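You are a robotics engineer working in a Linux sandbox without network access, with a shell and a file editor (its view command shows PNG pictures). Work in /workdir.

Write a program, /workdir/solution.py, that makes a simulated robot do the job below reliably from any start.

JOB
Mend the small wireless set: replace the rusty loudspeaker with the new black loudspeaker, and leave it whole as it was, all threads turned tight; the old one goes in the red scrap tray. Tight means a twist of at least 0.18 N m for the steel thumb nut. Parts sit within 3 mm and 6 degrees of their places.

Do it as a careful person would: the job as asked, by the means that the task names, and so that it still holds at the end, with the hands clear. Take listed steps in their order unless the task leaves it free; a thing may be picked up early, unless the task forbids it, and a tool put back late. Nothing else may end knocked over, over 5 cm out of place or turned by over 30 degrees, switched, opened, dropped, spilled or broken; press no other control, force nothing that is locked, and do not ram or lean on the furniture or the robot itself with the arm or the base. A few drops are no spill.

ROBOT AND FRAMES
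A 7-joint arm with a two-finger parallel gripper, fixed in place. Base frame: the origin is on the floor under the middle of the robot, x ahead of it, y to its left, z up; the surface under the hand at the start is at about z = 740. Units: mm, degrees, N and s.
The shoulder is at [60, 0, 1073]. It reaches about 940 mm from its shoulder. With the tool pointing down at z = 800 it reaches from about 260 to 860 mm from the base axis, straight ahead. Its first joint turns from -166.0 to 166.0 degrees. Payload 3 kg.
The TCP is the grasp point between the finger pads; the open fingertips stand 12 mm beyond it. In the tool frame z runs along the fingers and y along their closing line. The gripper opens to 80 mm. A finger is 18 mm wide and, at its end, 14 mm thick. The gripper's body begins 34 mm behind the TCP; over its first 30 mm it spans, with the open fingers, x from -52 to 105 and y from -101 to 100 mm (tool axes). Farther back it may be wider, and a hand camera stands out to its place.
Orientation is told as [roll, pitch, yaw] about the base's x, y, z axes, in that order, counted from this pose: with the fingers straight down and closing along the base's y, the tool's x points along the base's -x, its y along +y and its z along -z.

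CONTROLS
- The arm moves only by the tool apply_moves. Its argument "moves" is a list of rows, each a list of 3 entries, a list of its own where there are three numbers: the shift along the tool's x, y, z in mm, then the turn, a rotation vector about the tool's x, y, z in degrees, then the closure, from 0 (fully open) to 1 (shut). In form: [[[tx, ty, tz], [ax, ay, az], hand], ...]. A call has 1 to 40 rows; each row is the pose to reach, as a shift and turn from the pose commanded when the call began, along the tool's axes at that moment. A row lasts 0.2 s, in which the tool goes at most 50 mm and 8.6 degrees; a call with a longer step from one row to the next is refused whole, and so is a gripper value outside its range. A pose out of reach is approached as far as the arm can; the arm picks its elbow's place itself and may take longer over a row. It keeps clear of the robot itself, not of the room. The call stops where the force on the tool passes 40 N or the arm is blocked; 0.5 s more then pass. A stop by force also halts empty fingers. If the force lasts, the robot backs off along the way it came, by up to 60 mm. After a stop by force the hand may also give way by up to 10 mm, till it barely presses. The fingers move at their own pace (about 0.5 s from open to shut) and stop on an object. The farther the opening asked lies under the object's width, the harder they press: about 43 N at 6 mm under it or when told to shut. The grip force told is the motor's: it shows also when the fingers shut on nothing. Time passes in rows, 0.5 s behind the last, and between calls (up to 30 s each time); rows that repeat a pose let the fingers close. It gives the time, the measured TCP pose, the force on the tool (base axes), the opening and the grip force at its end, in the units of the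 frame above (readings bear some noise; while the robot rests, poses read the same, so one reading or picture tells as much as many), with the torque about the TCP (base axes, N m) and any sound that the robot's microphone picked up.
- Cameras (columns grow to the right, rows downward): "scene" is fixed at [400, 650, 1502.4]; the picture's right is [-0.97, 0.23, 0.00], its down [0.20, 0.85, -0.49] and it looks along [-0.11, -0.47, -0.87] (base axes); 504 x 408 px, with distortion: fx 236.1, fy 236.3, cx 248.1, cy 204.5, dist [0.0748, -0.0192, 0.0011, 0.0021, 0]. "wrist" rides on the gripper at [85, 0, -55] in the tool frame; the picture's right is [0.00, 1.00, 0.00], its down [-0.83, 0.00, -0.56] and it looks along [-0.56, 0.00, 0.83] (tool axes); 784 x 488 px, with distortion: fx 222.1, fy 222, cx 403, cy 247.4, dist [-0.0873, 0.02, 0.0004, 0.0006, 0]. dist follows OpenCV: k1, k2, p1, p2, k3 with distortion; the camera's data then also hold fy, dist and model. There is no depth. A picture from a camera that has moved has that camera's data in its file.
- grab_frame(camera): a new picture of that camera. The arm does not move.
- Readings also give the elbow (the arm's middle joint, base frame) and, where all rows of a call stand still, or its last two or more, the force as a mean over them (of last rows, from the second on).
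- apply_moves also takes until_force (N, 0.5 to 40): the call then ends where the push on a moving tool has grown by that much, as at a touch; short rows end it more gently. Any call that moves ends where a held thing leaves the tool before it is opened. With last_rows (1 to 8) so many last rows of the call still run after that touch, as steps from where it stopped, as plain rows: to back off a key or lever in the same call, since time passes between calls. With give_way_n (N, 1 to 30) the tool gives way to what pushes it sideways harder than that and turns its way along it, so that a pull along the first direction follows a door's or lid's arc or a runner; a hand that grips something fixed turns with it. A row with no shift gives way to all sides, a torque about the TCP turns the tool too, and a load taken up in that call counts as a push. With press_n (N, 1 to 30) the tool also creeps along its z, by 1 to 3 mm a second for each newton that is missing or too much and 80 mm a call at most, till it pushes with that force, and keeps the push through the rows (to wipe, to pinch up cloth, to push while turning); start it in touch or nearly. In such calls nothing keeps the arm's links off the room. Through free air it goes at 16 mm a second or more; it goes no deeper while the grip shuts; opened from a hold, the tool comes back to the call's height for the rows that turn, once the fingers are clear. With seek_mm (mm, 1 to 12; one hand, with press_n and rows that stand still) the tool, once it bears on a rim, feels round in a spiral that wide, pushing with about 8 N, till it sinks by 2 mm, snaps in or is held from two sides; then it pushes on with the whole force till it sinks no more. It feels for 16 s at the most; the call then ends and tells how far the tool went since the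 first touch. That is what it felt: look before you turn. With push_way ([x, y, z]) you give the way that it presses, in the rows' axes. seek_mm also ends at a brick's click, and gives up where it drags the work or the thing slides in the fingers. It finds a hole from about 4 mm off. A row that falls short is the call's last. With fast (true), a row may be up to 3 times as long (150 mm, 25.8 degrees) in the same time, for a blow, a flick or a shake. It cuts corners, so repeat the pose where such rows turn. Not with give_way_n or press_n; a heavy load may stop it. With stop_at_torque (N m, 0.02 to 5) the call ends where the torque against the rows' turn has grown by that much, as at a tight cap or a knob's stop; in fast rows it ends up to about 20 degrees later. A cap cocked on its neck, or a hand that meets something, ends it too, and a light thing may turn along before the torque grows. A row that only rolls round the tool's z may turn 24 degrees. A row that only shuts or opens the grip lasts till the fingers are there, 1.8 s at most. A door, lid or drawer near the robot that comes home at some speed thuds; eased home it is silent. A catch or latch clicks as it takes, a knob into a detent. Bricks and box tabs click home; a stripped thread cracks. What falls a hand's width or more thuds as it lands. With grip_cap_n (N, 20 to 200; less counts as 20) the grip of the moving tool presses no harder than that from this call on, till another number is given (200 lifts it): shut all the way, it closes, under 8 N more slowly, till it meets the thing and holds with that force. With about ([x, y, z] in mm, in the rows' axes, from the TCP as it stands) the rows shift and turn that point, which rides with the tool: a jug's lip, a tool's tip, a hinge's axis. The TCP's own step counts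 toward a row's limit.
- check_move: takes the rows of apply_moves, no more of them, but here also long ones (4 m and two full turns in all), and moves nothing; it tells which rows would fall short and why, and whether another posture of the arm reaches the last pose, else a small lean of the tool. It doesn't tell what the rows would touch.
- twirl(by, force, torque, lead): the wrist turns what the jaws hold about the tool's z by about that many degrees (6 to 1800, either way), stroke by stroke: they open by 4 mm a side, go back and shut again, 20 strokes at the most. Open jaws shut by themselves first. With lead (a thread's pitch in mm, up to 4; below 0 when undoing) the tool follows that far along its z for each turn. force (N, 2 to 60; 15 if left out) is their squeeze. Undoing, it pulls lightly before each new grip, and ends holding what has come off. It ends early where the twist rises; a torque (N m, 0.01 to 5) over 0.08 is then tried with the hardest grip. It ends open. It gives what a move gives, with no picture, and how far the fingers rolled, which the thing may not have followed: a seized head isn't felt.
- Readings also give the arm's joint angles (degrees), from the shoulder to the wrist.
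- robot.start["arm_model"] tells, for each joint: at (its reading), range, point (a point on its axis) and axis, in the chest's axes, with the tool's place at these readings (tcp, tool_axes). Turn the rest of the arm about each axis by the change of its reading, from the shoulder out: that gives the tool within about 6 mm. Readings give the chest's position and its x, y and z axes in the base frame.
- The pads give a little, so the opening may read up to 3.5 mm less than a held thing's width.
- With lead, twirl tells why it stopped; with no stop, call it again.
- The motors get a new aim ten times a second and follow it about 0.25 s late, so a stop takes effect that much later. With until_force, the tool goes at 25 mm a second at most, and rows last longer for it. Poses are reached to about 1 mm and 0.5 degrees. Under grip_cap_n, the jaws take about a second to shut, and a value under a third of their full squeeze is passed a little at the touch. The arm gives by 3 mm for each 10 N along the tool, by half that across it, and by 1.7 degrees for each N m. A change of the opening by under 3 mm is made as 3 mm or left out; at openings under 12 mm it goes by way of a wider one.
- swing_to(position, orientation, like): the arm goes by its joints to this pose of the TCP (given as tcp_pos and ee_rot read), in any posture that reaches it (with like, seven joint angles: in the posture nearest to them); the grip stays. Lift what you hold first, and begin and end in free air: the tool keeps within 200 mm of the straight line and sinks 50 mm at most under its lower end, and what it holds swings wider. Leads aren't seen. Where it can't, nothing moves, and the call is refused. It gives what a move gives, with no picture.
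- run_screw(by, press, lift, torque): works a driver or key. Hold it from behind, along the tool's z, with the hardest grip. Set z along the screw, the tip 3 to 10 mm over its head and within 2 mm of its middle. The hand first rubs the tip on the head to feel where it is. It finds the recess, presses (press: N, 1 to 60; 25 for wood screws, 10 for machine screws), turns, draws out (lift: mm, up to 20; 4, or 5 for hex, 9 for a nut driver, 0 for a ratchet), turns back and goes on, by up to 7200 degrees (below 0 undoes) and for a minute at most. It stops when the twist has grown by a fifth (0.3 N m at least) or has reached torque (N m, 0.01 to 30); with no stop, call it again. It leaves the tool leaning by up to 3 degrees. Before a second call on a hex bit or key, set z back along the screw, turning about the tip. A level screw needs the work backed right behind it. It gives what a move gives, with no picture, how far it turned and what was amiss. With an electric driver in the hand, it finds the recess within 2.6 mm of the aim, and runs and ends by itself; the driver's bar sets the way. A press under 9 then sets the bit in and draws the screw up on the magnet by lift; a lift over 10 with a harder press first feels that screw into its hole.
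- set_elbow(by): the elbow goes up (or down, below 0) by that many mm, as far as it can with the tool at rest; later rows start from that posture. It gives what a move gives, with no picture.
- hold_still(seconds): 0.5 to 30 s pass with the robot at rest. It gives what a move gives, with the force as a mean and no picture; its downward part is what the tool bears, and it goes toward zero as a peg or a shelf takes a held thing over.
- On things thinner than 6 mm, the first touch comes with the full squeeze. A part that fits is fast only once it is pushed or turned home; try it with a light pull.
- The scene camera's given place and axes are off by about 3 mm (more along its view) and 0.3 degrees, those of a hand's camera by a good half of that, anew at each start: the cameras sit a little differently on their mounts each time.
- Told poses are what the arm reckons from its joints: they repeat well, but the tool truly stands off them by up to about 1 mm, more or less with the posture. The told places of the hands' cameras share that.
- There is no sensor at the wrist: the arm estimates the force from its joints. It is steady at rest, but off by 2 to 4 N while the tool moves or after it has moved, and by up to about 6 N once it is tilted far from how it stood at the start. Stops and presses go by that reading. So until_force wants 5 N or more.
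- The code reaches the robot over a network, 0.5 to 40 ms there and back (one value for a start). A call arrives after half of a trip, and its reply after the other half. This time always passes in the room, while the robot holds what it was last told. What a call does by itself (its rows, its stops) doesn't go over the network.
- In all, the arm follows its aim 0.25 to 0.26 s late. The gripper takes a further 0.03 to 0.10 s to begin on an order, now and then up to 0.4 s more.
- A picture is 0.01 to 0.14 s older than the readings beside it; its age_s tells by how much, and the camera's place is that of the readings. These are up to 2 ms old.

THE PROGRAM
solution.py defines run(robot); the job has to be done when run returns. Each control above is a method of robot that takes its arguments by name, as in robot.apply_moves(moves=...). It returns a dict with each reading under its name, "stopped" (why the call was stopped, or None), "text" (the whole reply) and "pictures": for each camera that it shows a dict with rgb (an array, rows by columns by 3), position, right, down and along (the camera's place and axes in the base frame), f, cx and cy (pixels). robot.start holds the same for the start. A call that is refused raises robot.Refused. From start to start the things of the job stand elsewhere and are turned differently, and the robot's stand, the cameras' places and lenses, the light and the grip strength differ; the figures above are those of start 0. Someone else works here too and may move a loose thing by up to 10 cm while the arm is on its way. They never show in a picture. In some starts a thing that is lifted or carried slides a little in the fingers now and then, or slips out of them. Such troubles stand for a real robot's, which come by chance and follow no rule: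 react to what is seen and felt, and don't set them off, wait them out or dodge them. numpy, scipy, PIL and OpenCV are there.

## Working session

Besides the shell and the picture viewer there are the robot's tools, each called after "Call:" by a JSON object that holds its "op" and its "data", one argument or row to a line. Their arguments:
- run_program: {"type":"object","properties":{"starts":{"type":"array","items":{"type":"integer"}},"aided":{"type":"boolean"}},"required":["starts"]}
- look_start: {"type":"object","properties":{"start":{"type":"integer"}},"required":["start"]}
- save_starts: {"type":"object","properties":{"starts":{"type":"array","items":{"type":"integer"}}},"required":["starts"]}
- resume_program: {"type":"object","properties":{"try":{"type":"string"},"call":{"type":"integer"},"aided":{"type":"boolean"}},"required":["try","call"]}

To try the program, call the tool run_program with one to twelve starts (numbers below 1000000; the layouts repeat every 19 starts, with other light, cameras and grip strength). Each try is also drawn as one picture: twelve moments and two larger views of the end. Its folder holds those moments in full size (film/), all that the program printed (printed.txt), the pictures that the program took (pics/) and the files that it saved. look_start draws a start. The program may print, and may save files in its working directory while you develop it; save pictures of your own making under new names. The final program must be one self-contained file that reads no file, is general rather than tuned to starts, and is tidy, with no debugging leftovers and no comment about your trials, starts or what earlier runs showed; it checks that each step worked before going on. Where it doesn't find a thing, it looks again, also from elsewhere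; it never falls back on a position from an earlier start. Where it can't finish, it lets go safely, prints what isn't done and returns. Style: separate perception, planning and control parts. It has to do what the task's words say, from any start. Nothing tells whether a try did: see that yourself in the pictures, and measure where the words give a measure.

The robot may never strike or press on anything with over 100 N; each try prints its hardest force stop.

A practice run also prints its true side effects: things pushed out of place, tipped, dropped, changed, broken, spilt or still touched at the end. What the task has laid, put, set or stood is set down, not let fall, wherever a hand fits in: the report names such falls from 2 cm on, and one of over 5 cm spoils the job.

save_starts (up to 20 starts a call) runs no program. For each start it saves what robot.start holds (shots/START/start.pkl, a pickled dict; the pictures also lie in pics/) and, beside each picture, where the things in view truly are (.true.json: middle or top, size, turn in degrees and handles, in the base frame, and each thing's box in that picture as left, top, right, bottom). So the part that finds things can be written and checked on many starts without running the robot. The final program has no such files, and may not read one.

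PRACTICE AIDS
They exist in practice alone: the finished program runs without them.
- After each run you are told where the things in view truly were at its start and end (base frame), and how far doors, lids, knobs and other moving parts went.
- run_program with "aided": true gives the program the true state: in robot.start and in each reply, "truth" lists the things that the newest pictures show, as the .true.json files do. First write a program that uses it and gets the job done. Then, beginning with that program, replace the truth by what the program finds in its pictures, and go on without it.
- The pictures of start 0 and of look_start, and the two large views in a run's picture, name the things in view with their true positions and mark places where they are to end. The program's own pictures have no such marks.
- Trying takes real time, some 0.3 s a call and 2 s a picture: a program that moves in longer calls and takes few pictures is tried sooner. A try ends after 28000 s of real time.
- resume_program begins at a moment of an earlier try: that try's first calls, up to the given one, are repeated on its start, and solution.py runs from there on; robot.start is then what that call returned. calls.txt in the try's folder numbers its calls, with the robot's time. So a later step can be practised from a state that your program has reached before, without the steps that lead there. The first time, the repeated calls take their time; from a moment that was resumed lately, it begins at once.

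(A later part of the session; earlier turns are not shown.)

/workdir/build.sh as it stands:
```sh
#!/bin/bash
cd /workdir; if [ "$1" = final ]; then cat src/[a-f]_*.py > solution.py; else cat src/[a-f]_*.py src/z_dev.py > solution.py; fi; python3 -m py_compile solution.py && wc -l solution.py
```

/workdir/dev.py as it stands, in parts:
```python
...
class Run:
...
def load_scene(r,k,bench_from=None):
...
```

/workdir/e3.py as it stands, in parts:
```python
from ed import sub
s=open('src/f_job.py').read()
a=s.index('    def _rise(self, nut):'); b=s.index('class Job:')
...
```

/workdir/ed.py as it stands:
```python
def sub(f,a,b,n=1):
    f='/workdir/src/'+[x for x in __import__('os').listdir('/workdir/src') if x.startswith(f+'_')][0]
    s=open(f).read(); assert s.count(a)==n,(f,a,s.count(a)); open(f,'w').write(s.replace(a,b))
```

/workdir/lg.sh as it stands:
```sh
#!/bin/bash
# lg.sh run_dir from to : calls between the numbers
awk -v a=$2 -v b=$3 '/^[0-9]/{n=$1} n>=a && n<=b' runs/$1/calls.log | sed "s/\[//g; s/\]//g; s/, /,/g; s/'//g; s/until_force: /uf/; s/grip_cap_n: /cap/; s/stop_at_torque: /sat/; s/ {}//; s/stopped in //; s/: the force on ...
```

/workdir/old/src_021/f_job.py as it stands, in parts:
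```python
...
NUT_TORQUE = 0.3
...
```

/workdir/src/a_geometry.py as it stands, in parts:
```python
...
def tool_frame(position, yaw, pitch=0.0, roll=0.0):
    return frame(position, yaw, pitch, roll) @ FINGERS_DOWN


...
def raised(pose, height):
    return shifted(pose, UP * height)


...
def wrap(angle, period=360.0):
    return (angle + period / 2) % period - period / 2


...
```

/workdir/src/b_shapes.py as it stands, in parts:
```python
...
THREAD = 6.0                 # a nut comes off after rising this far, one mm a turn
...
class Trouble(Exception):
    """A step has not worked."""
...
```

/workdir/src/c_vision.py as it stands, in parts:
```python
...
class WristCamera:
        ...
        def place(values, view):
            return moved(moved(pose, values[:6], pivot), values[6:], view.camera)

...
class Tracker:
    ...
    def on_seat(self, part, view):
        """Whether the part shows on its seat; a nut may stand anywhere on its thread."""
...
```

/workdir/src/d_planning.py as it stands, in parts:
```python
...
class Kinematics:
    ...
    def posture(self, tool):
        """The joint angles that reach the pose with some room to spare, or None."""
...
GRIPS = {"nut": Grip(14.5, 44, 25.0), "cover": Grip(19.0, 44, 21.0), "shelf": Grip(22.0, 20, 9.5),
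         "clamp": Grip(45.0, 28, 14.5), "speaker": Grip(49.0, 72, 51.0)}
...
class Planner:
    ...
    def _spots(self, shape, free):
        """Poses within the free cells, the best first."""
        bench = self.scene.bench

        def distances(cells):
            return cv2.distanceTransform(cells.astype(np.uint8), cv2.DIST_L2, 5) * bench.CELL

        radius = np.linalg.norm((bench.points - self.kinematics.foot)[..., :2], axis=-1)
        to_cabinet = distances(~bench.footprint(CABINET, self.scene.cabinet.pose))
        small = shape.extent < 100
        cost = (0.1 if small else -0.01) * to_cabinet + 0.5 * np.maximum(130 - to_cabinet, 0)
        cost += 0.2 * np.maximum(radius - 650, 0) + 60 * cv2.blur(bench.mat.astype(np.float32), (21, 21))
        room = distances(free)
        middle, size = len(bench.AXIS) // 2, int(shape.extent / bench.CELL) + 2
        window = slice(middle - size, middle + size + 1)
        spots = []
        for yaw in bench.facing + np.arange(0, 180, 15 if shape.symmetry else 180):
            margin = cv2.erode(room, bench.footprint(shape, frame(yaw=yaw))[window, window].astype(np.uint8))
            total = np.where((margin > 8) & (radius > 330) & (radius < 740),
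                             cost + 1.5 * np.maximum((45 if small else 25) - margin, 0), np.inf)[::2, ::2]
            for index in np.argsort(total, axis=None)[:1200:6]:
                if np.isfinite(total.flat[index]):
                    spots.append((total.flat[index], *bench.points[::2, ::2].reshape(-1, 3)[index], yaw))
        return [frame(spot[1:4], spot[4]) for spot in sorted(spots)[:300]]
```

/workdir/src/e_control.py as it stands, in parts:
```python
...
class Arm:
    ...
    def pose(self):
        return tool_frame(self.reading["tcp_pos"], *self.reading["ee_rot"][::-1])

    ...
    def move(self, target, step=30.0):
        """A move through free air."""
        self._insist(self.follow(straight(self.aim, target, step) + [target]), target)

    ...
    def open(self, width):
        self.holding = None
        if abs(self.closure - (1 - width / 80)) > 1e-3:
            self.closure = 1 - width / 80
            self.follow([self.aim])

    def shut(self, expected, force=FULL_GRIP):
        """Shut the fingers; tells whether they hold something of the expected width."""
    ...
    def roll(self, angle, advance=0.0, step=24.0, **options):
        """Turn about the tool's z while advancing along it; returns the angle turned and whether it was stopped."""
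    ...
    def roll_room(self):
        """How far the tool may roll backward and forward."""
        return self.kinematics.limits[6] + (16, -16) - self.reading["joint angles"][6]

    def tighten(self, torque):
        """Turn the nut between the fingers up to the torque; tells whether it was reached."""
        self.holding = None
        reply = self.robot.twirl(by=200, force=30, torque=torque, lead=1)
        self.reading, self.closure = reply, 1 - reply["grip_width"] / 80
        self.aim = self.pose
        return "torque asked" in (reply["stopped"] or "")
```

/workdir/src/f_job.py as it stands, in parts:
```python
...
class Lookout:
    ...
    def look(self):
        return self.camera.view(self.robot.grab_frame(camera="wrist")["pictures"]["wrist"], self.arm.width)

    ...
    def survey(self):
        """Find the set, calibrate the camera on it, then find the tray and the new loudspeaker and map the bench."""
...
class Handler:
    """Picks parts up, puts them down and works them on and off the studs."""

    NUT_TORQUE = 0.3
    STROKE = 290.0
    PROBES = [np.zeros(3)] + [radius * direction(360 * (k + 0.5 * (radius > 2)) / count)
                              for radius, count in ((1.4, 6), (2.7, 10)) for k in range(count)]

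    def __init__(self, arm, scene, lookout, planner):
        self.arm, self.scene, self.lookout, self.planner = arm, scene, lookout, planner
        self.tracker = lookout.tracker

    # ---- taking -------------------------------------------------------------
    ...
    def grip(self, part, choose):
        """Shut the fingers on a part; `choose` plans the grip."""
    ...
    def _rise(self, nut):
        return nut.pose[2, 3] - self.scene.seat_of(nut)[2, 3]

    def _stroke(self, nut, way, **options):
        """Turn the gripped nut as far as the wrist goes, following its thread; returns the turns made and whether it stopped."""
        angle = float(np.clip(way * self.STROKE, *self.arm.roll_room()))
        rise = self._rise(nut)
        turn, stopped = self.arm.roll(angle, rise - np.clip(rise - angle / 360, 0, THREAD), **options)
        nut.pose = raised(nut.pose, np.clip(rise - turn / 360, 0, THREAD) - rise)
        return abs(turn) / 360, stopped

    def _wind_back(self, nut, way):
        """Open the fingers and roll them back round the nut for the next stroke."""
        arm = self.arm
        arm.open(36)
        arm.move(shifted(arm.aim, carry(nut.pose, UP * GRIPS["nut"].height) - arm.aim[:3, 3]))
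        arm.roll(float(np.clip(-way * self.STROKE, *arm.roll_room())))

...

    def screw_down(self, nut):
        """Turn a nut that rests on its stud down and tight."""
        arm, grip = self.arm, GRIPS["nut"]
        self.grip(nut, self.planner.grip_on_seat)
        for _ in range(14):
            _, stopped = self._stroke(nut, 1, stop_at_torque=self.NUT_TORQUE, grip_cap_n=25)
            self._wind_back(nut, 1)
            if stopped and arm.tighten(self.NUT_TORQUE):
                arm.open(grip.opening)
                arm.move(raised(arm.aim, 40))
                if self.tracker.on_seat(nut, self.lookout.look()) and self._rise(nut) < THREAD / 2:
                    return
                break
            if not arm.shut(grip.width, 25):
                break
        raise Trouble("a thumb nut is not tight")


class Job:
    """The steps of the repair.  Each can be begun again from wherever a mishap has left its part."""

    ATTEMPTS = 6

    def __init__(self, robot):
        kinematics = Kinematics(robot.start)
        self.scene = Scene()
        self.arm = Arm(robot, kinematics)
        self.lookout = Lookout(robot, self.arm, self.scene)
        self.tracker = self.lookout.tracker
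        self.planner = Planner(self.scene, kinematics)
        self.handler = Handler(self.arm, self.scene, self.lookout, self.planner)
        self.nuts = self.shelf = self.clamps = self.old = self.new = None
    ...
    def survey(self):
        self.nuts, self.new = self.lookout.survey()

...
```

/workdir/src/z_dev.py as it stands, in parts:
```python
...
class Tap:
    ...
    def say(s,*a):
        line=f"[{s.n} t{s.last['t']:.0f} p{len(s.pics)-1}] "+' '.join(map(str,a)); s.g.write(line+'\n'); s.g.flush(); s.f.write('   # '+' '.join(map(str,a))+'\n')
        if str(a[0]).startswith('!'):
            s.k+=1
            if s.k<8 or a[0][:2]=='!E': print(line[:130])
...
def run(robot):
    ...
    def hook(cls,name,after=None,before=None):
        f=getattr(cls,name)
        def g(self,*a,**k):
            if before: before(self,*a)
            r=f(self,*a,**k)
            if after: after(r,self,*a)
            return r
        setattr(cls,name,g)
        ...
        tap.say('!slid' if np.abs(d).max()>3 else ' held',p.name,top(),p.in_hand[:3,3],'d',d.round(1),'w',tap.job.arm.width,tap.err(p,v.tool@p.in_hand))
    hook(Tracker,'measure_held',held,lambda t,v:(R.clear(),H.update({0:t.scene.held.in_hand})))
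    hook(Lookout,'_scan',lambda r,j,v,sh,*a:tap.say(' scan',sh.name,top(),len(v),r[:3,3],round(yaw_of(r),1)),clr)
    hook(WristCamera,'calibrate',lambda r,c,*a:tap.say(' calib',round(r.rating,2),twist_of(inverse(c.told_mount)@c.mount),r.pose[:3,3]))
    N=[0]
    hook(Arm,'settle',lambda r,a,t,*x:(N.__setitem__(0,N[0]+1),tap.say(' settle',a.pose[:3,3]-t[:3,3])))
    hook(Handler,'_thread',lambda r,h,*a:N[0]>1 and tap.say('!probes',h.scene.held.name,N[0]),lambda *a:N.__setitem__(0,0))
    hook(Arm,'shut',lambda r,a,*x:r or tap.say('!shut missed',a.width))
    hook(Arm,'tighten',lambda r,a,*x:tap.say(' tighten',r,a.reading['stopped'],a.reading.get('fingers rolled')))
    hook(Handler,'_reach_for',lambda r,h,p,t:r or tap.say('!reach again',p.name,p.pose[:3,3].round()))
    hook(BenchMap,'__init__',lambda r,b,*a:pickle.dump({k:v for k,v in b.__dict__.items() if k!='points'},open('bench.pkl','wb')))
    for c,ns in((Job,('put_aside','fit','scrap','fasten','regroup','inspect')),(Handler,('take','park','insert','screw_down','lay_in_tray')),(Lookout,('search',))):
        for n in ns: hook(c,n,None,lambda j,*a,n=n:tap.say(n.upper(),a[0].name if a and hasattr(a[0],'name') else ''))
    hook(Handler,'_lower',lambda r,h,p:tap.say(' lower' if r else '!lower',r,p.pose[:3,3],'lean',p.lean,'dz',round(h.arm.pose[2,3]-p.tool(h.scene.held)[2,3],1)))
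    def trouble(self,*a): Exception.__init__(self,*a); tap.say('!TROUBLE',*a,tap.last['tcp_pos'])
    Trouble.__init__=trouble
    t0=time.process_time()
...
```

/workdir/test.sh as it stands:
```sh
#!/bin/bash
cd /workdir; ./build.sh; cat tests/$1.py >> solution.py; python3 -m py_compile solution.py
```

Call:
{"op": "run_program", "data": {
  "starts": [7,21,43],
  "aided": true
}}

```text
start 7: the program ran to its end; ended at 131 s after 98 calls; force stops 0; side effects: none; picture: runs/026_start7/film.png
truly, at the start (base frame, mm): midget radio cabinet middle [771.0, 291.0, 798.0], turned -62.0 degrees; new black loudspeaker middle [405.0, 506.0, 764.0], turned -86.0 degrees; midget back cover middle [777.0, 295.0, 848.0], turned -62.0 degrees; steel thumb nut middle [743.0, 358.0, 848.0], turned -62.0 degrees; steel thumb nut middle [811.0, 231.0, 848.0], turned -62.0 degrees; red scrap tray top [576.0, 663.0, 744.0], turned 135.0 degrees
truly, at the end (base frame, mm): midget radio cabinet middle [771.0, 291.0, 798.0], turned -61.0 degrees; new black loudspeaker middle [405.0, 506.0, 764.0], turned -86.0 degrees; midget back cover middle [777.0, 294.0, 848.0], turned -61.0 degrees; steel thumb nut middle [743.0, 358.0, 848.0], turned -80.0 degrees; steel thumb nut middle [812.0, 231.0, 848.0], turned -80.0 degrees; red scrap tray top [576.0, 663.0, 744.0], turned 135.0 degrees; silver valve screen middle [985.0, 26.0, 771.0], turned -45.0 degrees; silver valve screen middle [1039.0, 80.0, 771.0], turned -45.0 degrees; radio leaflet middle [923.0, 542.0, 873.0], turned -38.0 degrees; grey valve middle [1069.0, -8.0, 783.0], turned -35.0 degrees; glass valve middle [1114.0, 37.0, 792.0], turned -60.0 degrees; cream tuning drum middle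 [1024.0, -54.0, 758.0], turned -45.0 degrees; valve stand middle [1092.0, -32.0, 748.0], turned -45.0 degrees; red valve middle [1116.0, -55.0, 787.0], turned -20.0 degrees; gold valve middle [1071.0, -100.0, 787.0], turned -80.0 degrees; black valve middle [1161.0, -10.0, 789.0], turned -5.0 degrees
43.2 cap20:200 dT0.16 nut6 | full.4:41S dT0.04 nut15 | again:3S dT-0.22 nut15 | slip:60 dT0.32 nut16 | fast:120 dT0.50 nut18
42.5 cap20:200 dT-0.08 nut6 | full.4:90 dT0.04 nut17 | again:4S dT0.12 nut17 | slip:60 dT-0.20 nut17 | fast:120 dT-0.02 nut18
[98 t131 p24] !END cpu 21

start 21: the program ran to its end; ended at 138 s after 98 calls; force stops 0; side effects: none; picture: runs/026_start21/film.png
truly, at the start (base frame, mm): midget radio cabinet middle [648.0, 245.0, 798.0], turned -81.0 degrees; new black loudspeaker middle [414.0, 383.0, 764.0], turned -72.0 degrees; midget back cover middle [655.0, 246.0, 848.0], turned -81.0 degrees; steel thumb nut middle [645.0, 318.0, 848.0], turned -81.0 degrees; steel thumb nut middle [666.0, 175.0, 848.0], turned -81.0 degrees; red scrap tray top [540.0, 557.0, 744.0], turned 135.0 degrees
truly, at the end (base frame, mm): midget radio cabinet middle [648.0, 245.0, 798.0], turned -82.0 degrees; new black loudspeaker middle [414.0, 383.0, 764.0], turned -72.0 degrees; midget back cover middle [656.0, 246.0, 848.0], turned -82.0 degrees; steel thumb nut middle [645.0, 317.0, 848.0], turned -98.0 degrees; steel thumb nut middle [666.0, 175.0, 848.0], turned -98.0 degrees; red scrap tray top [540.0, 557.0, 744.0], turned 135.0 degrees; radio leaflet middle [931.0, 403.0, 873.0], turned -50.0 degrees; silver valve screen middle [950.0, -80.0, 771.0], turned -45.0 degrees; silver valve screen middle [1003.0,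 -26.0, 771.0], turned -45.0 degrees; red scrap tray middle [540.0, 557.0, 754.0], turned -45.0 degrees
33.0 cap20:200 dT0.38 nut10 | full.4:90 dT0.00 nut15 | again:3S dT0.02 nut15 | slip:60 dT0.14 nut16 | fast:120 dT0.32 nut17
32.9 cap20:200 dT-0.01 nut10 | full.4:47S dT-0.17 nut15 | again:53S dT0.09 nut16 | slip:60 dT-0.10 nut16 | fast:120 dT0.30 nut17
[98 t138 p24] !END cpu 21

start 43: the program ran to its end; ended at 137 s after 98 calls; force stops 0; side effects: none; picture: runs/026_start43/film.png
truly, at the start (base frame, mm): midget radio cabinet middle [761.0, 230.0, 798.0], turned -69.0 degrees; new black loudspeaker middle [520.0, 330.0, 764.0], turned 130.0 degrees; midget back cover middle [768.0, 233.0, 848.0], turned -69.0 degrees; steel thumb nut middle [742.0, 300.0, 848.0], turned -69.0 degrees; steel thumb nut middle [794.0, 166.0, 848.0], turned -69.0 degrees; red scrap tray top [605.0, 527.0, 744.0], turned -119.0 degrees
truly, at the end (base frame, mm): midget radio cabinet middle [761.0, 230.0, 798.0], turned -69.0 degrees; new black loudspeaker middle [520.0, 330.0, 764.0], turned 130.0 degrees; midget back cover middle [768.0, 233.0, 848.0], turned -69.0 degrees; steel thumb nut middle [742.0, 300.0, 848.0], turned -87.0 degrees; steel thumb nut middle [793.0, 166.0, 848.0], turned -88.0 degrees; red scrap tray top [605.0, 527.0, 744.0], turned -119.0 degrees; silver valve screen middle [1056.0, -45.0, 771.0], turned -45.0 degrees; silver valve screen middle [1109.0, 9.0, 771.0], turned -45.0 degrees; radio leaflet middle [1007.0, 482.0, 873.0], turned -37.0 degrees; red scrap tray middle [605.0, 527.0, 754.0], turned 61.0 degrees; cream tuning drum middle [1095.0, -124.0, 758.0], turned -45.0 degrees; grey valve middle [1140.0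, -79.0, 783.0], turned -35.0 degrees
43.4 cap20:200 dT0.30 nut7 | full.4:90 dT-0.07 nut17 | again:14S dT-0.11 nut17 | slip:60 dT0.19 nut18 | fast:120 dT0.31 nut18
43.0 cap20:200 dT-0.35 nut6 | full.4:36S dT-0.14 nut17 | again:90 dT0.15 nut18 | slip:60 dT-0.10 nut19 | fast:120 dT0.02 nut19
[98 t137 p24] !END cpu 21
```

```bash
cd /workdir && cat > tests/torque.py <<'EOF'

def main(job,tap):
    job.survey(); arm=job.arm; h=job.handler
    for nut in job.nuts:
        h.grip(nut,job.planner.grip_on_seat)
        def yaw():
            job.lookout.look(); T=[t for t in tap.truth if 'thumb nut' in t['name'] and 'goal' not in t['name']]
            return min(T,key=lambda t:np.linalg.norm(nut.pose[:2,3]-t['centre'][:2]))['yaw']
        y0=yaw(); out=[]
        def go(name,angle,step):
            arm.shut(25); arm.roll(angle,step=step); t=arm.reading['wrist_torque'][2]; arm.open(36)
            out.append(f"{name}{step}:{t-arm.reading['wrist_torque'][2]:.2f}@{wrap(y0-yaw()):.0f}")
        arm.roll(-140)
        for s in (6,6,12,24): go('free',24,s)
        arm.roll(max(arm.roll_room()[0],-250)); arm.shut(25,20); arm.roll(90); arm.open(36)
        for s in (6,6,12,24,24,3): go('tight',24,s)
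        print(' '.join(out)); arm.open(44); arm.move(raised(arm.aim,60))
EOF
./test.sh torque
```

```text
2144 solution.py
```

Call:
{"op": "run_program", "data": {
  "starts": [7,21,48],
  "aided": true
}}

```text
start 7: the program ran to its end; ended at 154 s after 140 calls; force stops 0; side effects: none; picture: runs/027_start7/film.png
truly, at the start (base frame, mm): midget radio cabinet middle [771.0, 291.0, 798.0], turned -62.0 degrees; new black loudspeaker middle [405.0, 506.0, 764.0], turned -86.0 degrees; midget back cover middle [777.0, 295.0, 848.0], turned -62.0 degrees; steel thumb nut middle [743.0, 358.0, 848.0], turned -62.0 degrees; steel thumb nut middle [811.0, 231.0, 848.0], turned -62.0 degrees; red scrap tray top [576.0, 663.0, 744.0], turned 135.0 degrees
truly, at the end (base frame, mm): midget radio cabinet middle [771.0, 291.0, 798.0], turned -62.0 degrees; new black loudspeaker middle [405.0, 506.0, 764.0], turned -86.0 degrees; midget back cover middle [777.0, 295.0, 848.0], turned -62.0 degrees; steel thumb nut middle [743.0, 358.0, 848.0], turned -80.0 degrees; steel thumb nut middle [811.0, 231.0, 848.0], turned -80.0 degrees; red scrap tray top [576.0, 663.0, 744.0], turned 135.0 degrees; silver valve screen middle [1039.0, 80.0, 771.0], turned -45.0 degrees; radio leaflet middle [923.0, 542.0, 873.0], turned -38.0 degrees; grey valve middle [1069.0, -8.0, 783.0], turned -35.0 degrees; glass valve middle [1114.0, 37.0, 792.0], turned -60.0 degrees; cream tuning drum middle [1024.0, -54.0, 758.0], turned -45.0 degrees; valve stand middle [1092.0, -32.0, 748.0], turned -45.0 degrees; red valve middle [1116.0, -55.0, 787.0], turned -20.0 degrees; black valve middle [1161.0, -10.0, 789.0], turned -5.0 degrees
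free6:-0.03@-116 free6:-0.02@-92 free12:-0.04@-68 free24:0.03@-44 tight6:0.35@16 tight6:0.24@16 tight12:-0.10@16 tight24:0.23@17 tight24:0.18@17 tight3:0.35@18
free6:-0.02@-117 free6:0.00@-92 free12:0.02@-68 free24:-0.07@-44 tight6:0.08@16 tight6:0.20@17 tight12:0.32@17 tight24:0.06@17 tight24:-0.10@17 tight3:0.14@18
[140 t154 p34] !END cpu 21

start 21: the program ran to its end; ended at 154 s after 140 calls; force stops 0; side effects: none; picture: runs/027_start21/film.png
truly, at the start (base frame, mm): midget radio cabinet middle [648.0, 245.0, 798.0], turned -81.0 degrees; new black loudspeaker middle [414.0, 383.0, 764.0], turned -72.0 degrees; midget back cover middle [655.0, 246.0, 848.0], turned -81.0 degrees; steel thumb nut middle [645.0, 318.0, 848.0], turned -81.0 degrees; steel thumb nut middle [666.0, 175.0, 848.0], turned -81.0 degrees; red scrap tray top [540.0, 557.0, 744.0], turned 135.0 degrees
truly, at the end (base frame, mm): midget radio cabinet middle [648.0, 244.0, 798.0], turned -82.0 degrees; new black loudspeaker middle [414.0, 383.0, 764.0], turned -72.0 degrees; midget back cover middle [655.0, 245.0, 848.0], turned -82.0 degrees; steel thumb nut middle [645.0, 317.0, 848.0], turned -96.0 degrees; steel thumb nut middle [666.0, 174.0, 848.0], turned -97.0 degrees; red scrap tray top [540.0, 557.0, 744.0], turned 135.0 degrees; radio leaflet middle [931.0, 403.0, 873.0], turned -50.0 degrees; silver valve screen middle [950.0, -80.0, 771.0], turned -45.0 degrees; silver valve screen middle [1003.0, -26.0, 771.0], turned -45.0 degrees; red scrap tray middle [540.0, 557.0, 754.0], turned -45.0 degrees
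free6:0.02@-115 free6:-0.09@-91 free12:0.03@-67 free24:-0.04@-43 tight6:0.03@14 tight6:0.21@14 tight12:0.24@14 tight24:-0.02@14 tight24:0.14@15 tight3:0.18@15
free6:-0.02@-117 free6:0.08@-93 free12:0.02@-69 free24:0.02@-45 tight6:0.29@11 tight6:0.09@15 tight12:0.09@15 tight24:0.25@16 tight24:0.30@16 tight3:0.07@16
[140 t154 p34] !END cpu 21

start 48: the program ran to its end; ended at 147 s after 140 calls; force stops 0; side effects: none; picture: runs/027_start48/film.png
truly, at the start (base frame, mm): midget radio cabinet middle [624.0, 229.0, 798.0], turned -109.0 degrees; new black loudspeaker middle [338.0, 476.0, 764.0], turned -5.0 degrees; midget back cover middle [631.0, 227.0, 848.0], turned -109.0 degrees; steel thumb nut middle [654.0, 295.0, 848.0], turned -109.0 degrees; steel thumb nut middle [607.0, 159.0, 848.0], turned -109.0 degrees; red scrap tray top [470.0, 628.0, 744.0], turned 135.0 degrees
truly, at the end (base frame, mm): midget radio cabinet middle [623.0, 230.0, 798.0], turned -109.0 degrees; new black loudspeaker middle [338.0, 476.0, 764.0], turned -5.0 degrees; midget back cover middle [630.0, 227.0, 848.0], turned -109.0 degrees; steel thumb nut middle [654.0, 295.0, 848.0], turned -124.0 degrees; steel thumb nut middle [606.0, 159.0, 848.0], turned -124.0 degrees; red scrap tray top [470.0, 628.0, 744.0], turned 135.0 degrees; radio leaflet middle [829.0, 454.0, 873.0], turned -42.0 degrees; silver valve screen middle [933.0, 45.0, 771.0], turned -45.0 degrees; silver valve screen middle [879.0, -9.0, 771.0], turned -45.0 degrees; red scrap tray middle [470.0, 628.0, 754.0], turned -45.0 degrees
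free6:0.00@-116 free6:0.00@-92 free12:-0.04@-68 free24:-0.01@-44 tight6:0.26@13 tight6:-0.03@14 tight12:0.12@15 tight24:0.24@15 tight24:0.32@15 tight3:0.21@15
free6:-0.04@-116 free6:-0.04@-92 free12:-0.02@-68 free24:-0.01@-44 tight6:0.10@15 tight6:0.24@15 tight12:0.19@15 tight24:0.21@15 tight24:-0.20@15 tight3:0.10@15
[140 t147 p34] !END cpu 20
```

```bash
cd /workdir && for s in 0 3 7 14; do sed -n '/SCREW_DOWN/,$p' runs/024_start$s/calls.log | grep -E "SCREW_DOWN|stop_at_torque|twirl" | awk '/SCREW/{printf "\n"; next} /twirl/{printf "%s ", ($0~/torque asked/)?"TW":"tw"; next} {printf "%s ", ($0~/stopped in row/)?"S":"-"}'; done; echo; ./lg.sh 024_start7 300 342 150 | grep -v "grab_"
```

```text
- - - - S tw - - S tw - S tw - S TW 
- - - - - - - - S tw S tw S tw S tw S tw - 
S tw S tw S TW 
- - - - - - - - S tw S TW 
- - - - - - - - S TW 
- - - - - - - - S tw S tw S tw S tw S tw - 
- S TW 
- - - - - - - - - S TW 
- - - - - - - - S tw S TW 
- - - - - - - - S tw S tw S tw S TW 
 # held clamp 0.74/12 -13.89 -0.22 45.67 d -0.1 0.3 0.1 0.3 0. -0. w 14.0 err 0.3 -0.5 -0.2 dyaw0.0 tilt0.4/0
 # cab True 0.87/5 778.01 294.29 -61.36 err-0.1 -0.1 0. dy
301 apply 4 t505.5 738.9,352.6,915.4 0.3,23.9,-145.5 F-0.2,0.9,0.0 T-0.32,-0.14,0.09 w14.0 J6,42,24,93,-24,26,-173 
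 # held clamp 0.79/1 -13.85 -0.2 45.62 d 0. 0. 0.1 -0. -0. 0. w 14.0 err 0.2 -1. -0.7 dyaw0.0 tilt0.2/0
 # cab+ 0.84/1 778. 294.05 -61.36 err-0.1 -0.3 0. dy
303 apply 2 t506.5 738.7,353.2,914.8 0.3,23.9,-145.4 F-0.2,-0.1,-0.5 T-0.31,-0.11,0.1 w14.0 J6,42,24,93,-25,26,-173 
304 apply 1 t507.2 738.4,354.3,907.2 0.3,23.9,-145.4 F-0.8,1.5,-1.4 T-0.25,-0.2,0.02 w14.0 J7,43,23,93,-25,25,-173 
305 apply 1 t508.0 738.9,353.5,913.9 -0.5,23.6,-145.7 F0.7,0.7,-2.6 T-0.05,-0.12,0.09 w14.0 J6,42,24,92,-24,27,-174 
306 apply 1 t508.7 738.9,353.4,905.3 -0.4,23.6,-145.7 F-0.9,1.4,0.9 T-0.28,-0.2,0.18 w14.0 J6,43,24,92,-24,26,-173 
307 apply 1 t509.4 738.5,354.4,914.5 0.3,23.9,-145.4 F0.3,1.3,-2.4 T-0.14,-0.27,0.09 w14.0 J6,42,24,92,-25,26,-173 
308 apply 1 t510.1 738.8,354.6,906.6 0.2,23.9,-145.4 F-1.0,1.8,-0.9 T-0.22,-0.17,0.06 w14.0 J7,43,24,92,-25,25,-173 
 # settle -0.03 0.69 0.27
309 apply 9 {uf6} t512.4 738.5,354.6,901.5 0.2,23.8,-145.4 F-0.3,0.2,-0.1 T-0.19,-0.18,0.22 w14.0 J7,43,23,92,-26,25,-172 row 8 TOUCH
310 apply 2 t513.3 738.5,353.9,911.9 0.3,23.9,-145.4 F-0.4,1.2,-2.6 T-0.14,-0.24,-0.03 w14.0 J6,42,24,92,-25,26,-173 
311 apply 2 t514.2 740.5,353.6,914.2 0.2,23.9,-145.4 F-0.9,1.3,-2.9 T-0.15,-0.21,-0.06 w14.0 J6,42,24,92,-25,26,-173 
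312 apply 1 t515.0 740.4,353.4,906.0 0.2,23.9,-145.5 F0.6,1.1,2.0 T-0.16,0.07,0.1 w14.0 J6,43,24,92,-26,26,-173 
313 apply 1 t515.7 740.2,354.1,915.0 0.2,23.9,-145.4 F0.1,0.5,-3.4 T-0.06,-0.28,0.16 w14.0 J6,42,24,92,-25,26,-173 
314 apply 1 t516.4 740.4,354.3,907.1 0.2,23.9,-145.5 F0.4,0.3,1.3 T-0.17,0.08,0.27 w14.0 J6,43,24,92,-26,26,-172 
315 apply 1 t517.1 740.1,353.9,914.5 0.1,23.4,-145.4 F-1.8,2.2,-3.5 T-0.24,-0.36,0.09 w14.0 J6,42,24,92,-25,27,-173 
316 apply 1 t517.9 740.2,353.6,906.9 0.1,23.4,-145.5 F0.0,0.1,-1.5 T-0.18,-0.03,0.04 w14.0 J6,43,24,92,-25,26,-173 
 # settle -0.03 -0.31 0.57
317 apply 9 {uf6} t519.7 739.9,353.7,902.8 0.1,23.4,-145.5 F-0.3,-0.3,-0.1 T-0.12,-0.01,0.12 w14.0 J6,44,24,92,-26,26,-173 row 7 TOUCH
318 apply 2 t520.7 739.9,354.1,912.5 0.1,23.4,-145.5 F-0.3,-0.1,-1.1 T-0.03,-0.12,0.13 w14.0 J6,43,25,92,-25,27,-173 
319 apply 2 t521.6 739.5,354.9,914.4 -0.3,24.0,-146.1 F-0.8,-0.4,-1.7 T0.06,-0.2,0.14 w14.0 J6,42,24,92,-25,26,-172 
320 apply 1 t522.3 739.6,355.6,906.4 0.3,23.9,-145.4 F0.1,0.2,-2.3 T0.01,-0.17,0.06 w14.0 J6,43,24,92,-26,26,-172 
321 apply 1 t523.0 739.5,355.6,914.0 0.2,23.9,-145.4 F-0.1,0.9,-2.0 T-0.08,-0.16,0.0 w14.0 J6,42,24,92,-26,26,-172 
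322 apply 1 t523.8 739.8,355.2,905.9 0.3,23.9,-145.4 F-0.4,0.1,-1.6 T-0.02,-0.13,0.06 w14.0 J6,43,24,92,-26,26,-172 
 # settle 0.27 0.08 -0.43
323 apply 8 {uf6} t525.7 739.8,354.9,902.7 0.2,23.9,-145.4 F-0.8,2.4,-0.8 T-0.18,-0.13,0.05 w14.0 J6,44,24,92,-26,25,-172 row 7 TOUCH
324 apply 2 t526.6 739.7,355.1,912.5 0.2,23.9,-145.4 F0.6,2.6,-2.0 T-0.27,-0.16,-0.05 w14.0 J6,43,25,92,-26,26,-172 
 # held clamp 0.77/1 -14.16 -0.25 45.5 d 0.1 -0.3 -0. -0.3 -0.2 0. w 14.0 err-0.3 -0.5 0.3 dyaw0.0 tilt0.2/1
 # cab+ 0.86/1 777.93 294.19 -61.36 err-0.2 -0.2 0. dy
326 apply 2 t527.6 738.3,355.6,914.7 0.3,23.9,-145.4 F1.0,1.8,-2.7 T-0.23,-0.31,-0.04 w14.0 J6,42,25,92,-26,26,-172 
327 apply 1 t528.4 737.4,355.3,905.7 -0.3,24.0,-145.6 F0.7,1.2,-2.3 T-0.14,-0.12,0.02 w14.0 J6,43,25,93,-26,25,-172 
328 apply 1 t529.1 738.5,355.0,914.3 0.4,24.3,-145.3 F0.0,-0.9,-2.5 T-0.06,-0.22,0.23 w14.0 J6,42,25,93,-26,26,-172 
329 apply 1 t529.8 738.6,355.0,906.7 0.4,24.3,-145.3 F0.1,0.8,-3.3 T-0.17,-0.29,0.03 w14.0 J6,43,24,93,-27,25,-172 
330 apply 1 t530.5 738.3,354.9,914.0 0.4,24.3,-145.4 F0.6,-0.1,-1.4 T-0.17,-0.14,0.04 w14.0 J6,42,25,93,-26,26,-172 
331 apply 1 t531.3 738.7,355.0,906.4 0.4,24.3,-145.3 F-0.4,0.2,-1.7 T-0.19,-0.29,0.0 w14.0 J6,43,24,93,-27,25,-172 
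 # settle 0.6 -0.22 0.09
332 apply 8 {uf6} t533.0 738.5,354.6,901.8 0.4,24.3,-145.3 F-1.3,0.2,0.1 T-0.15,-0.32,-0.03 w14.0 J6,43,24,93,-27,25,-171 row 6 TOUCH
333 apply 2 t533.9 738.2,355.2,911.7 0.4,24.3,-145.4 F-0.2,1.0,-0.5 T-0.19,-0.07,-0.11 w14.0 J6,42,25,93,-27,26,-172 
334 apply 2 t534.9 736.7,354.1,914.1 -0.3,24.0,-146.1 F1.0,2.1,-0.4 T-0.33,0.07,-0.15 w14.0 J5,42,25,93,-26,26,-172 
335 apply 1 t535.6 737.1,354.2,906.0 -0.1,24.5,-145.5 F1.3,-0.3,0.3 T-0.08,0.0,0.16 w14.0 J5,43,25,93,-27,24,-172 
336 apply 1 t536.3 738.1,353.7,914.8 0.3,23.9,-145.4 F-0.5,2.5,-1.8 T-0.31,-0.13,0.04 w14.0 J5,42,25,93,-26,26,-172 
337 apply 1 t537.0 738.0,353.9,906.7 0.3,23.9,-145.3 F-0.2,0.3,-0.6 T-0.25,0.06,0.05 w14.0 J6,43,25,92,-27,26,-172 
338 apply 1 t537.8 737.6,353.3,914.2 0.3,23.9,-145.3 F-0.3,0.6,-1.3 T-0.22,0.01,0.04 w14.0 J5,42,25,93,-27,26,-172 
339 apply 1 t538.5 737.5,354.4,906.7 0.3,24.0,-145.3 F0.0,-0.6,-0.2 T-0.06,-0.15,0.05 w14.0 J6,43,25,93,-27,26,-172 
 # settle 0.1 0.39 0.39
340 apply 9 {uf6} t540.8 737.6,354.0,896.9 0.3,23.9,-145.3 F0.0,1.0,0.1 T-0.13,0.04,0.01 w14.0 J6,44,24,92,-28,25,-171 
 # !probes clamp 5
341 apply 17 {uf14} t544.8 738.0,354.1,823.3 0.3,23.9,-145.3 F0.1,0.7,-0.6 T-0.33,-0.12,0.12 w14.0 J8,52,20,90,-31,19,-169 
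342 apply 6 {uf7} t546.5 737.6,354.0,817.2 0.3,23.9,-145.3 F-2.3,2.7,0.9 T-0.43,-0.28,0.02 w14.0 J9,52,20,90,-31,19,-169 
```

```bash
cd /workdir && cat > e4.py <<'EOF'
from ed import sub
s=open('src/e_control.py').read()
a=s.index('\n    def tighten(self')
open('src/e_control.py','w').write(s[:a]+'\n\n')
s=open('src/f_job.py').read()
a=s.index('    def screw_down'); b=s.index('class Job:')
s=s[:a]+'''    def screw_down(self, nut):
        """Turn a nut that rests on its stud down and tight."""
        arm, grip = self.arm, GRIPS["nut"]
        self.grip(nut, self.planner.grip_on_seat)
        for _ in range(20):
            _, stopped = self._stroke(nut, 1, stop_at_torque=self.NUT_TORQUE, grip_cap_n=22)
            self._wind_back(nut, 1)
            if stopped and self._tighten():
                arm.open(grip.opening)
                arm.move(raised(arm.aim, 40))
                if self.tracker.on_seat(nut, self.lookout.look()) and self._rise(nut) < THREAD / 2:
                    return
                break
            if not arm.shut(grip.width, 22):
                break
        raise Trouble("a thumb nut is not tight")

    def _tighten(self):
        """Twist the nut with the hardest grip, then feel twice that it holds the torque."""
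        arm = self.arm
        if not arm.shut(GRIPS["nut"].width):
            return False
        arm.roll(30, step=6)
        for _ in range(2):
            arm.open(32)
            if not (arm.shut(GRIPS["nut"].width) and arm.roll(48, step=6, stop_at_torque=self.NUT_TORQUE)[1]):
                return False
        return True


'''+s[b:]
open('src/f_job.py','w').write(s)
sub('f',"    NUT_TORQUE = 0.3\n","    NUT_TORQUE = 0.28       # N m; well over the 0.18 asked for, since the arm feels torque only roughly\n")
sub('z',"hook(Arm,'tighten',lambda r,a,*x:tap.say(' tighten',r,a.reading['stopped'],a.reading.get('fingers rolled')))","hook(Handler,'_tighten',lambda r,a,*x:tap.say(' tighten',r))")
sub('d',"cost += 0.2 * np.maximum(radius - 650, 0) +","cost += 0.2 * np.maximum(np.abs(radius - 585) - 65, 0) +")
EOF
python3 e4.py; ./build.sh; for s in 0 3 7 14; do echo == $s; sed -n '/FIT new/,$p' runs/024_start$s/steps.log | grep -E "FIT|FASTEN|seat|INSPECT" | grep -B1 -E "FIT|FASTEN|INSPECT" | grep seat | cut -c1-150 | sed 's/  */ /g'; done; sed -n '/^.22[0-9] /,/^.26[0-9] /p' runs/024_start14/steps.log | cut -c1-160| sed 's/  */ /g'; grep -A12 "405 t629" runs/024_start14/steps.log | cut -c1-160| sed 's/  */ /g' | head -16
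```

```text
2148 solution.py
== 0
[293 t474 p54] seat new loudspeaker True 0.75/1 [ 0.3 -0.75 0. -0.35 -0.35 -0. ] err[-2.4 -0.2 -0. ] dyaw0.3 tilt0.5/0
[317 t506 p60] seat clamp True 0.88/1 [-0.71 0.65 0.75 0. 0. 0. ] err[-1.7 0.2 0.7] dyaw0.0 tilt0.0/0
[344 t542 p66] seat clamp True 0.86/1 [0.36 0.21 0.69 0. 0. 0. ] err[-1.3 0.1 0.7] dyaw0.0 tilt0.0/0
[372 t577 p72] seat shelf True 0.91/1 [-0.17 -0.3 0.38 0.68 -0.13 -0.15] err[-1. 0.2 0.3] dyaw-0.3 tilt0.7/1
[400 t612 p78] seat back cover True 0.92/1 [ 0.15 0.88 -0.3 -0.06 0.05 -0.19] err[-1.3 -0. -0.8] dyaw-0.2 tilt0.1/0
[504 t799 p87] seat thumb nut True 0.80/3 [1.02 0.22 0.15 0. 0. 0. ] err[-0.3 0.3 -0.3] dyaw0.0 tilt0.0/0
[619 t1074 p96] seat thumb nut True 0.79/3 [-0.48 0.29 0.93 0. 0. 0. ] err[-1.8 -0.4 0.4] dyaw0.0 tilt0.0/0
[647 t1138 p99] seat thumb nut True 0.78/3 [ 0.56 -0.51 0.03 0. 0. 0. ] err[-1. 0.3 -0.5] dyaw0.0 tilt0.0/0
== 3
[289 t477 p54] seat new loudspeaker True 0.68/1 [-0.46 -1.27 0. -0.68 0.78 -0. ] err[-1.8 -1.7 -0. ] dyaw-0.9 tilt1.0/0
[313 t513 p60] seat clamp True 0.88/1 [ 0.64 -0.36 1.2 0. 0. 0. ] err[ 0.5 -1.7 1.2] dyaw0.0 tilt0.0/0
[340 t549 p66] seat clamp True 0.89/1 [-0.2 0.08 0.98 0. 0. 0. ] err[-0.6 -1.5 1. ] dyaw0.0 tilt0.0/0
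[368 t582 p72] seat shelf True 0.90/1 [ 0.03 -0.79 0.99 0.63 -0.06 0.06] err[-0.2 -2. 0.9] dyaw-0.4 tilt0.6/1
[394 t615 p78] seat back cover True 0.90/1 [-0.41 -0.03 0.11 -0.16 -0.02 -0.26] err[-0.1 -1.8 -0.4] dyaw0.4 tilt0.2/0
[482 t773 p87] seat thumb nut True 0.79/3 [0.15 0.88 1.36 0. 0. 0. ] err[-0.1 -0.9 0.9] dyaw0.0 tilt0.0/0
[568 t912 p96] seat thumb nut True 0.75/3 [0.42 0.33 1.74 0. 0. 0. ] err[ 0.2 -0.4 1.2] dyaw0.0 tilt0.0/0
== 7
[286 t484 p54] seat new loudspeaker True 0.80/1 [ 1.44 1.15 0. 0.1 -0.17 0. ] err[ 0.9 -0.4 -0. ] dyaw-0.2 tilt0.2/0
[345 t549 p61] seat clamp True 0.85/1 [-0.67 0.06 0.55 0. 0. 0. ] err[-0.9 -1. 0.6] dyaw0.0 tilt0.0/0
[391 t603 p68] seat clamp True 0.88/1 [0.39 0.33 0.31 0. 0. 0. ] err[-1. -0.4 0.3] dyaw0.0 tilt0.0/0
[419 t638 p74] seat shelf True 0.92/1 [ 0.64 1.15 1.1 3.28 -0. -0.01] err[-0.2 -0.1 1. ] dyaw-0.1 tilt3.3/4
[447 t673 p80] seat back cover True 0.94/1 [ 0.24 0.26 0.07 -0.13 0.02 0.01] err[ 0.2 -0.7 -0.4] dyaw-0.2 tilt0.1/0
[560 t908 p89] seat thumb nut True 0.82/3 [ 0.25 -0.46 1.36 0. 0. 0. ] err[-0.6 -0.9 0.9] dyaw0.0 tilt0.0/0
[581 t945 p92] seat thumb nut True 0.84/3 [-0.25 0.7 0.4 0. 0. 0. ] err[ 0.4 0.1 -0.1] dyaw0.0 tilt0.0/0
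[668 t1089 p101] seat thumb nut True 0.77/3 [0.38 0.7 0.14 0. 0. 0. ] err[ 0.1 -0.7 -0.4] dyaw0.0 tilt0.0/0
== 14
[309 t504 p58] seat new loudspeaker True 0.74/1 [ 0.62 0.1 0. -0.03 -0.04 0. ] err[-0. -0.7 -0. ] dyaw0.8 tilt0.1/0
[336 t542 p64] seat clamp True 0.94/1 [0.48 0.59 0.14 0. 0. 0. ] err[-0.2 -1.2 0.1] dyaw0.0 tilt0.0/0
[363 t579 p70] seat clamp True 0.95/1 [0.22 0.37 0.07 0. 0. 0. ] err[-0.2 -0.8 0.1] dyaw0.0 tilt0.0/0
[392 t616 p76] seat shelf True 0.96/1 [ 0.39 0.35 0.68 1.14 -0.08 -0.01] err[ 0.9 -0.9 0.6] dyaw0.3 tilt1.1/1
[436 t670 p86] seat back cover True 0.99/1 [ 0.62 0.1 0.61 0.03 -0.03 0.28] err[ 0.8 -0.7 0.1] dyaw-0.4 tilt0.0/0
[520 t823 p95] seat thumb nut True 0.87/3 [ 0.55 -0.43 0.38 0. 0. 0. ] err[ 0.3 -0.8 -0.1] dyaw0.0 tilt0.0/0
[630 t1018 p104] seat thumb nut True 0.88/3 [ 0.38 -0.27 0.4 0. 0. 0. ] err[ 0.4 -0.9 -0.1] dyaw0.0 tilt0.0/0
[220 t362 p35] held clamp 0.83/1 [-13.3 -1.05 49.77] d [ 0.1 0. 0.2 0.1 -0.3 0. ] w 13.9 err[ 0.1 -0.4 -0.4] dyaw0.0 tilt0.1/0
[222 t367 p35] lower True [690. 200. 740.] lean -0.0 dz 0.3
[225 t369 p36] loose clamp True 0.93/5 [692.53 199.63 740. ] err[ 0.5 -0.4 0. ] dyaw0.0 tilt0.0/0
[225 t369 p36] PUT_ASIDE clamp
[225 t369 p36] TAKE clamp
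[228 t374 p37] cab True 0.86/5 [ 660.53 -213.87] -80.51 err[ 0.6 -1. 0. ] dy
[228 t374 p37] seat clamp True 0.95/1 [-0.15 0.44 -0.04 0. 0. 0. ] err[ 0.8 -0.7 -0. ] dyaw0.0 tilt0.0/0
[230 t376 p38] cab True 0.90/5 [ 659.89 -213.39] -80.53 err[-0. -0.5 0. ] dy
[230 t376 p38] seat clamp True 0.94/1 [0.08 0.42 0.15 0. 0. 0. ] err[ 0.2 -0.4 0.1] dyaw0.0 tilt0.0/0
[234 t383 p38] !TROUBLE the part has left the fingers [676.8, -279.4, 822.8]
[234 t383 p38] REGROUP clamp
[236 t389 p38] SEARCH clamp
[240 t393 p39] cab True 0.89/5 [ 660.64 -213.92] -80.64 err[ 0.7 -1. 0. ] dy
[240 t393 p39] seat clamp True 0.95/1 [0.25 0. 0.1 0. 0. 0. ] err[ 0.4 -1.2 0.1] dyaw0.0 tilt0.0/0
[240 t393 p39] PUT_ASIDE clamp
[240 t393 p39] TAKE clamp
[243 t396 p40] cab True 0.85/5 [ 660.54 -213.95] -80.54 err[ 0.6 -1. 0. ] dy
[243 t396 p40] seat clamp True 0.94/1 [ 0.19 0.22 -0.01 0. 0. 0. ] err[ 0.6 -1.1 -0. ] dyaw0.0 tilt0.0/0
[245 t398 p41] cab True 0.90/5 [ 660.25 -213.76] -80.5 err[ 0.3 -0.9 0. ] dy
[245 t398 p41] seat clamp True 0.93/1 [ 0.35 0.3 -0.03 0. 0. 0. ] err[ 0.5 -1.1 -0. ] dyaw0.0 tilt0.0/0
[251 t411 p42] held clamp 0.81/1 [-14.85 0.17 49.43] d [-0.5 0.4 0.2 -0.5 0.4 -0. ] w 14.0 err[ 0.3 -0.7 -0. ] dyaw0.0 tilt0.7/2
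[251 t411 p42] PARK 
[253 t417 p43] held clamp 0.85/1 [-14.98 0.14 49.3 ] d [-0.1 0.2 0.1 0. 0.3 0. ] w 14.0 err[ 0.8 -1.4 0.3] dyaw0.0 tilt0.5/1
[255 t421 p43] lower True [ 510. -360. 740.] lean -0.0 dz -0.1
[258 t424 p44] loose clamp True 0.87/5 [ 510.23 -360.98 740. ] err[ 0.2 -1. 0. ] dyaw0.0 tilt0.0/0
[258 t424 p44] SCRAP old loudspeaker
[258 t424 p44] SEARCH scrap tray
[262 t428 p45] loose scrap tray True 0.86/5 [926.46 112.11 740. ] err[0.5 0.1 0.2] dyaw-0.0 tilt0.0/0
[405 t629 p79] !TROUBLE the part has left the fingers [562.1, 410.0, 874.0]
[405 t629 p79] REGROUP back cover
[407 t633 p79] SEARCH back cover
[411 t636 p80] cab False 0.00/10 [ 659.85 -214.55] -80.74 err[ 0.9 -0.6 0. ] dy
[411 t636 p80] loose back cover True 0.99/13 [563.08 410.72 740. ] err[ 0.1 -0.3 0.5] dyaw-0.2 tilt0.0/0
[411 t636 p80] FIT back cover
[411 t636 p80] TAKE back cover
[415 t642 p81] loose back cover True 0.99/13 [562.88 411.09 740. ] err[-0.1 0.1 0.5] dyaw-0.2 tilt0.0/0
[417 t645 p82] loose back cover True 0.99/13 [562.94 411.11 740. ] err[-0.1 0.1 0.5] dyaw-0.2 tilt0.0/0
[422 t651 p83] held back cover 0.99/1 [ 0.7 -0.51 18.05] d [ 0.5 -0.1 0.8 -0. 0. 0. ] w 20.9 err[0.3 0.4 0.7] dyaw-0.2 tilt0.0/0
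[422 t651 p83] INSERT 
[424 t657 p84] held back cover 0.99/1 [ 0.7 -0.52 18.04] d [ 0. -0. 0. 0. 0. -0.] w 20.9 err[-0. 0.1 0.9] dyaw0.1 tilt0.5/0
[424 t657 p84] cab True 0.82/5 [ 659.77 -214.14] -80.73 err[ 0.9 -0.2 0. ] dy
[426 t658 p85] held back cover 0.99/1 [ 0.69 -0.52 18.04] d [0. 0. 0. 0. 0. 0.] w 20.9 err[ 0.5 -0.2 1.1] dyaw0.1 tilt0.5/0
```

```bash
cd /workdir && cat > t6.py <<'EOF'
from dev import *
r=Run(24,14); sc,tr,pl=load_scene(r,12); K=pl.kinematics
print(K.limits.tolist(), sc.cabinet.pose[:3,3])
for rad in (350,420,500,600,700,780):
    for tw in (0,-90,-180,90):
        print(rad,tw,' '.join(f"{p}:"+(lambda j:'--' if j is None else f"{j[3]:.0f}/{j[4]:.0f}/{j[5]:.0f}")(K.posture(tool_frame(K.place(rad,10,755),10-tw,p))) for p in (-24,0,24,45,60)))
EOF
python3 t6.py
```

```text
[[-164.0, 164.0], [-99.0, 99.0], [-164.0, 164.0], [6.0, 174.0], [-164.0, 164.0], [-33.0, 179.0], [-209.0, 119.0]] [ 660.94 -213.24  740.  ]
350 0 -24:-- 0:161/0/0 24:146/-0/36 45:130/-0/64 60:118/-0/82
350 -90 -24:152/70/26 0:161/1/-0 24:152/-70/26 45:147/-68/48 60:142/-64/63
350 -180 -24:146/0/36 0:161/-0/-0 24:-- 45:-- 60:--
350 90 -24:152/-70/26 0:161/-1/0 24:152/70/26 45:147/68/48 60:142/64/63
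420 0 -24:-- 0:149/-0/8 24:133/-0/43 45:116/-0/71 60:102/-0/90
420 -90 -24:142/60/28 0:149/-0/8 24:142/-60/28 45:137/-65/50 60:131/-64/65
420 -180 -24:133/0/43 0:149/0/8 24:-- 45:-- 60:--
420 90 -24:-- 0:149/0/8 24:142/60/28 45:137/65/50 60:131/64/65
500 0 -24:145/0/-23 0:135/-0/16 24:116/-0/52 45:96/-0/81 60:78/-0/103
500 -90 -24:129/50/32 0:135/-0/16 24:129/-50/32 45:123/-61/53 60:117/-64/68
500 -180 -24:116/0/52 0:135/0/16 24:145/-0/-23 45:-- 60:--
500 90 -24:-- 0:135/0/16 24:129/50/32 45:123/61/53 60:117/64/68
600 0 -24:127/0/-10 0:114/-0/27 24:91/-0/64 45:58/-0/100 60:--
600 -90 -24:109/40/39 0:114/-0/27 24:109/-40/39 45:103/-56/57 60:97/-62/72
600 -180 -24:91/0/64 0:114/0/27 24:127/-0/-11 45:-- 60:--
600 90 -24:-- 0:114/0/27 24:109/40/39 45:103/56/58 60:97/62/72
700 0 -24:105/-0/2 0:87/-0/40 24:45/-0/86 45:-- 60:--
700 -90 -24:84/33/49 0:87/-0/40 24:83/-33/49 45:76/-50/65 60:68/-60/78
700 -180 -24:46/0/86 0:87/0/40 24:105/0/2 45:90/149/9 60:--
700 90 -24:85/-10/45 0:87/0/40 24:83/33/49 45:76/50/65 60:68/60/78
780 0 -24:82/-0/14 0:53/-0/57 24:-- 45:-- 60:--
780 -90 -24:47/27/64 0:53/-0/57 24:47/-27/64 45:-- 60:--
780 -180 -24:-- 0:53/0/57 24:82/0/14 45:89/-0/-17 60:--
780 90 -24:47/-27/64 0:53/0/57 24:47/27/64 45:-- 60:--
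```

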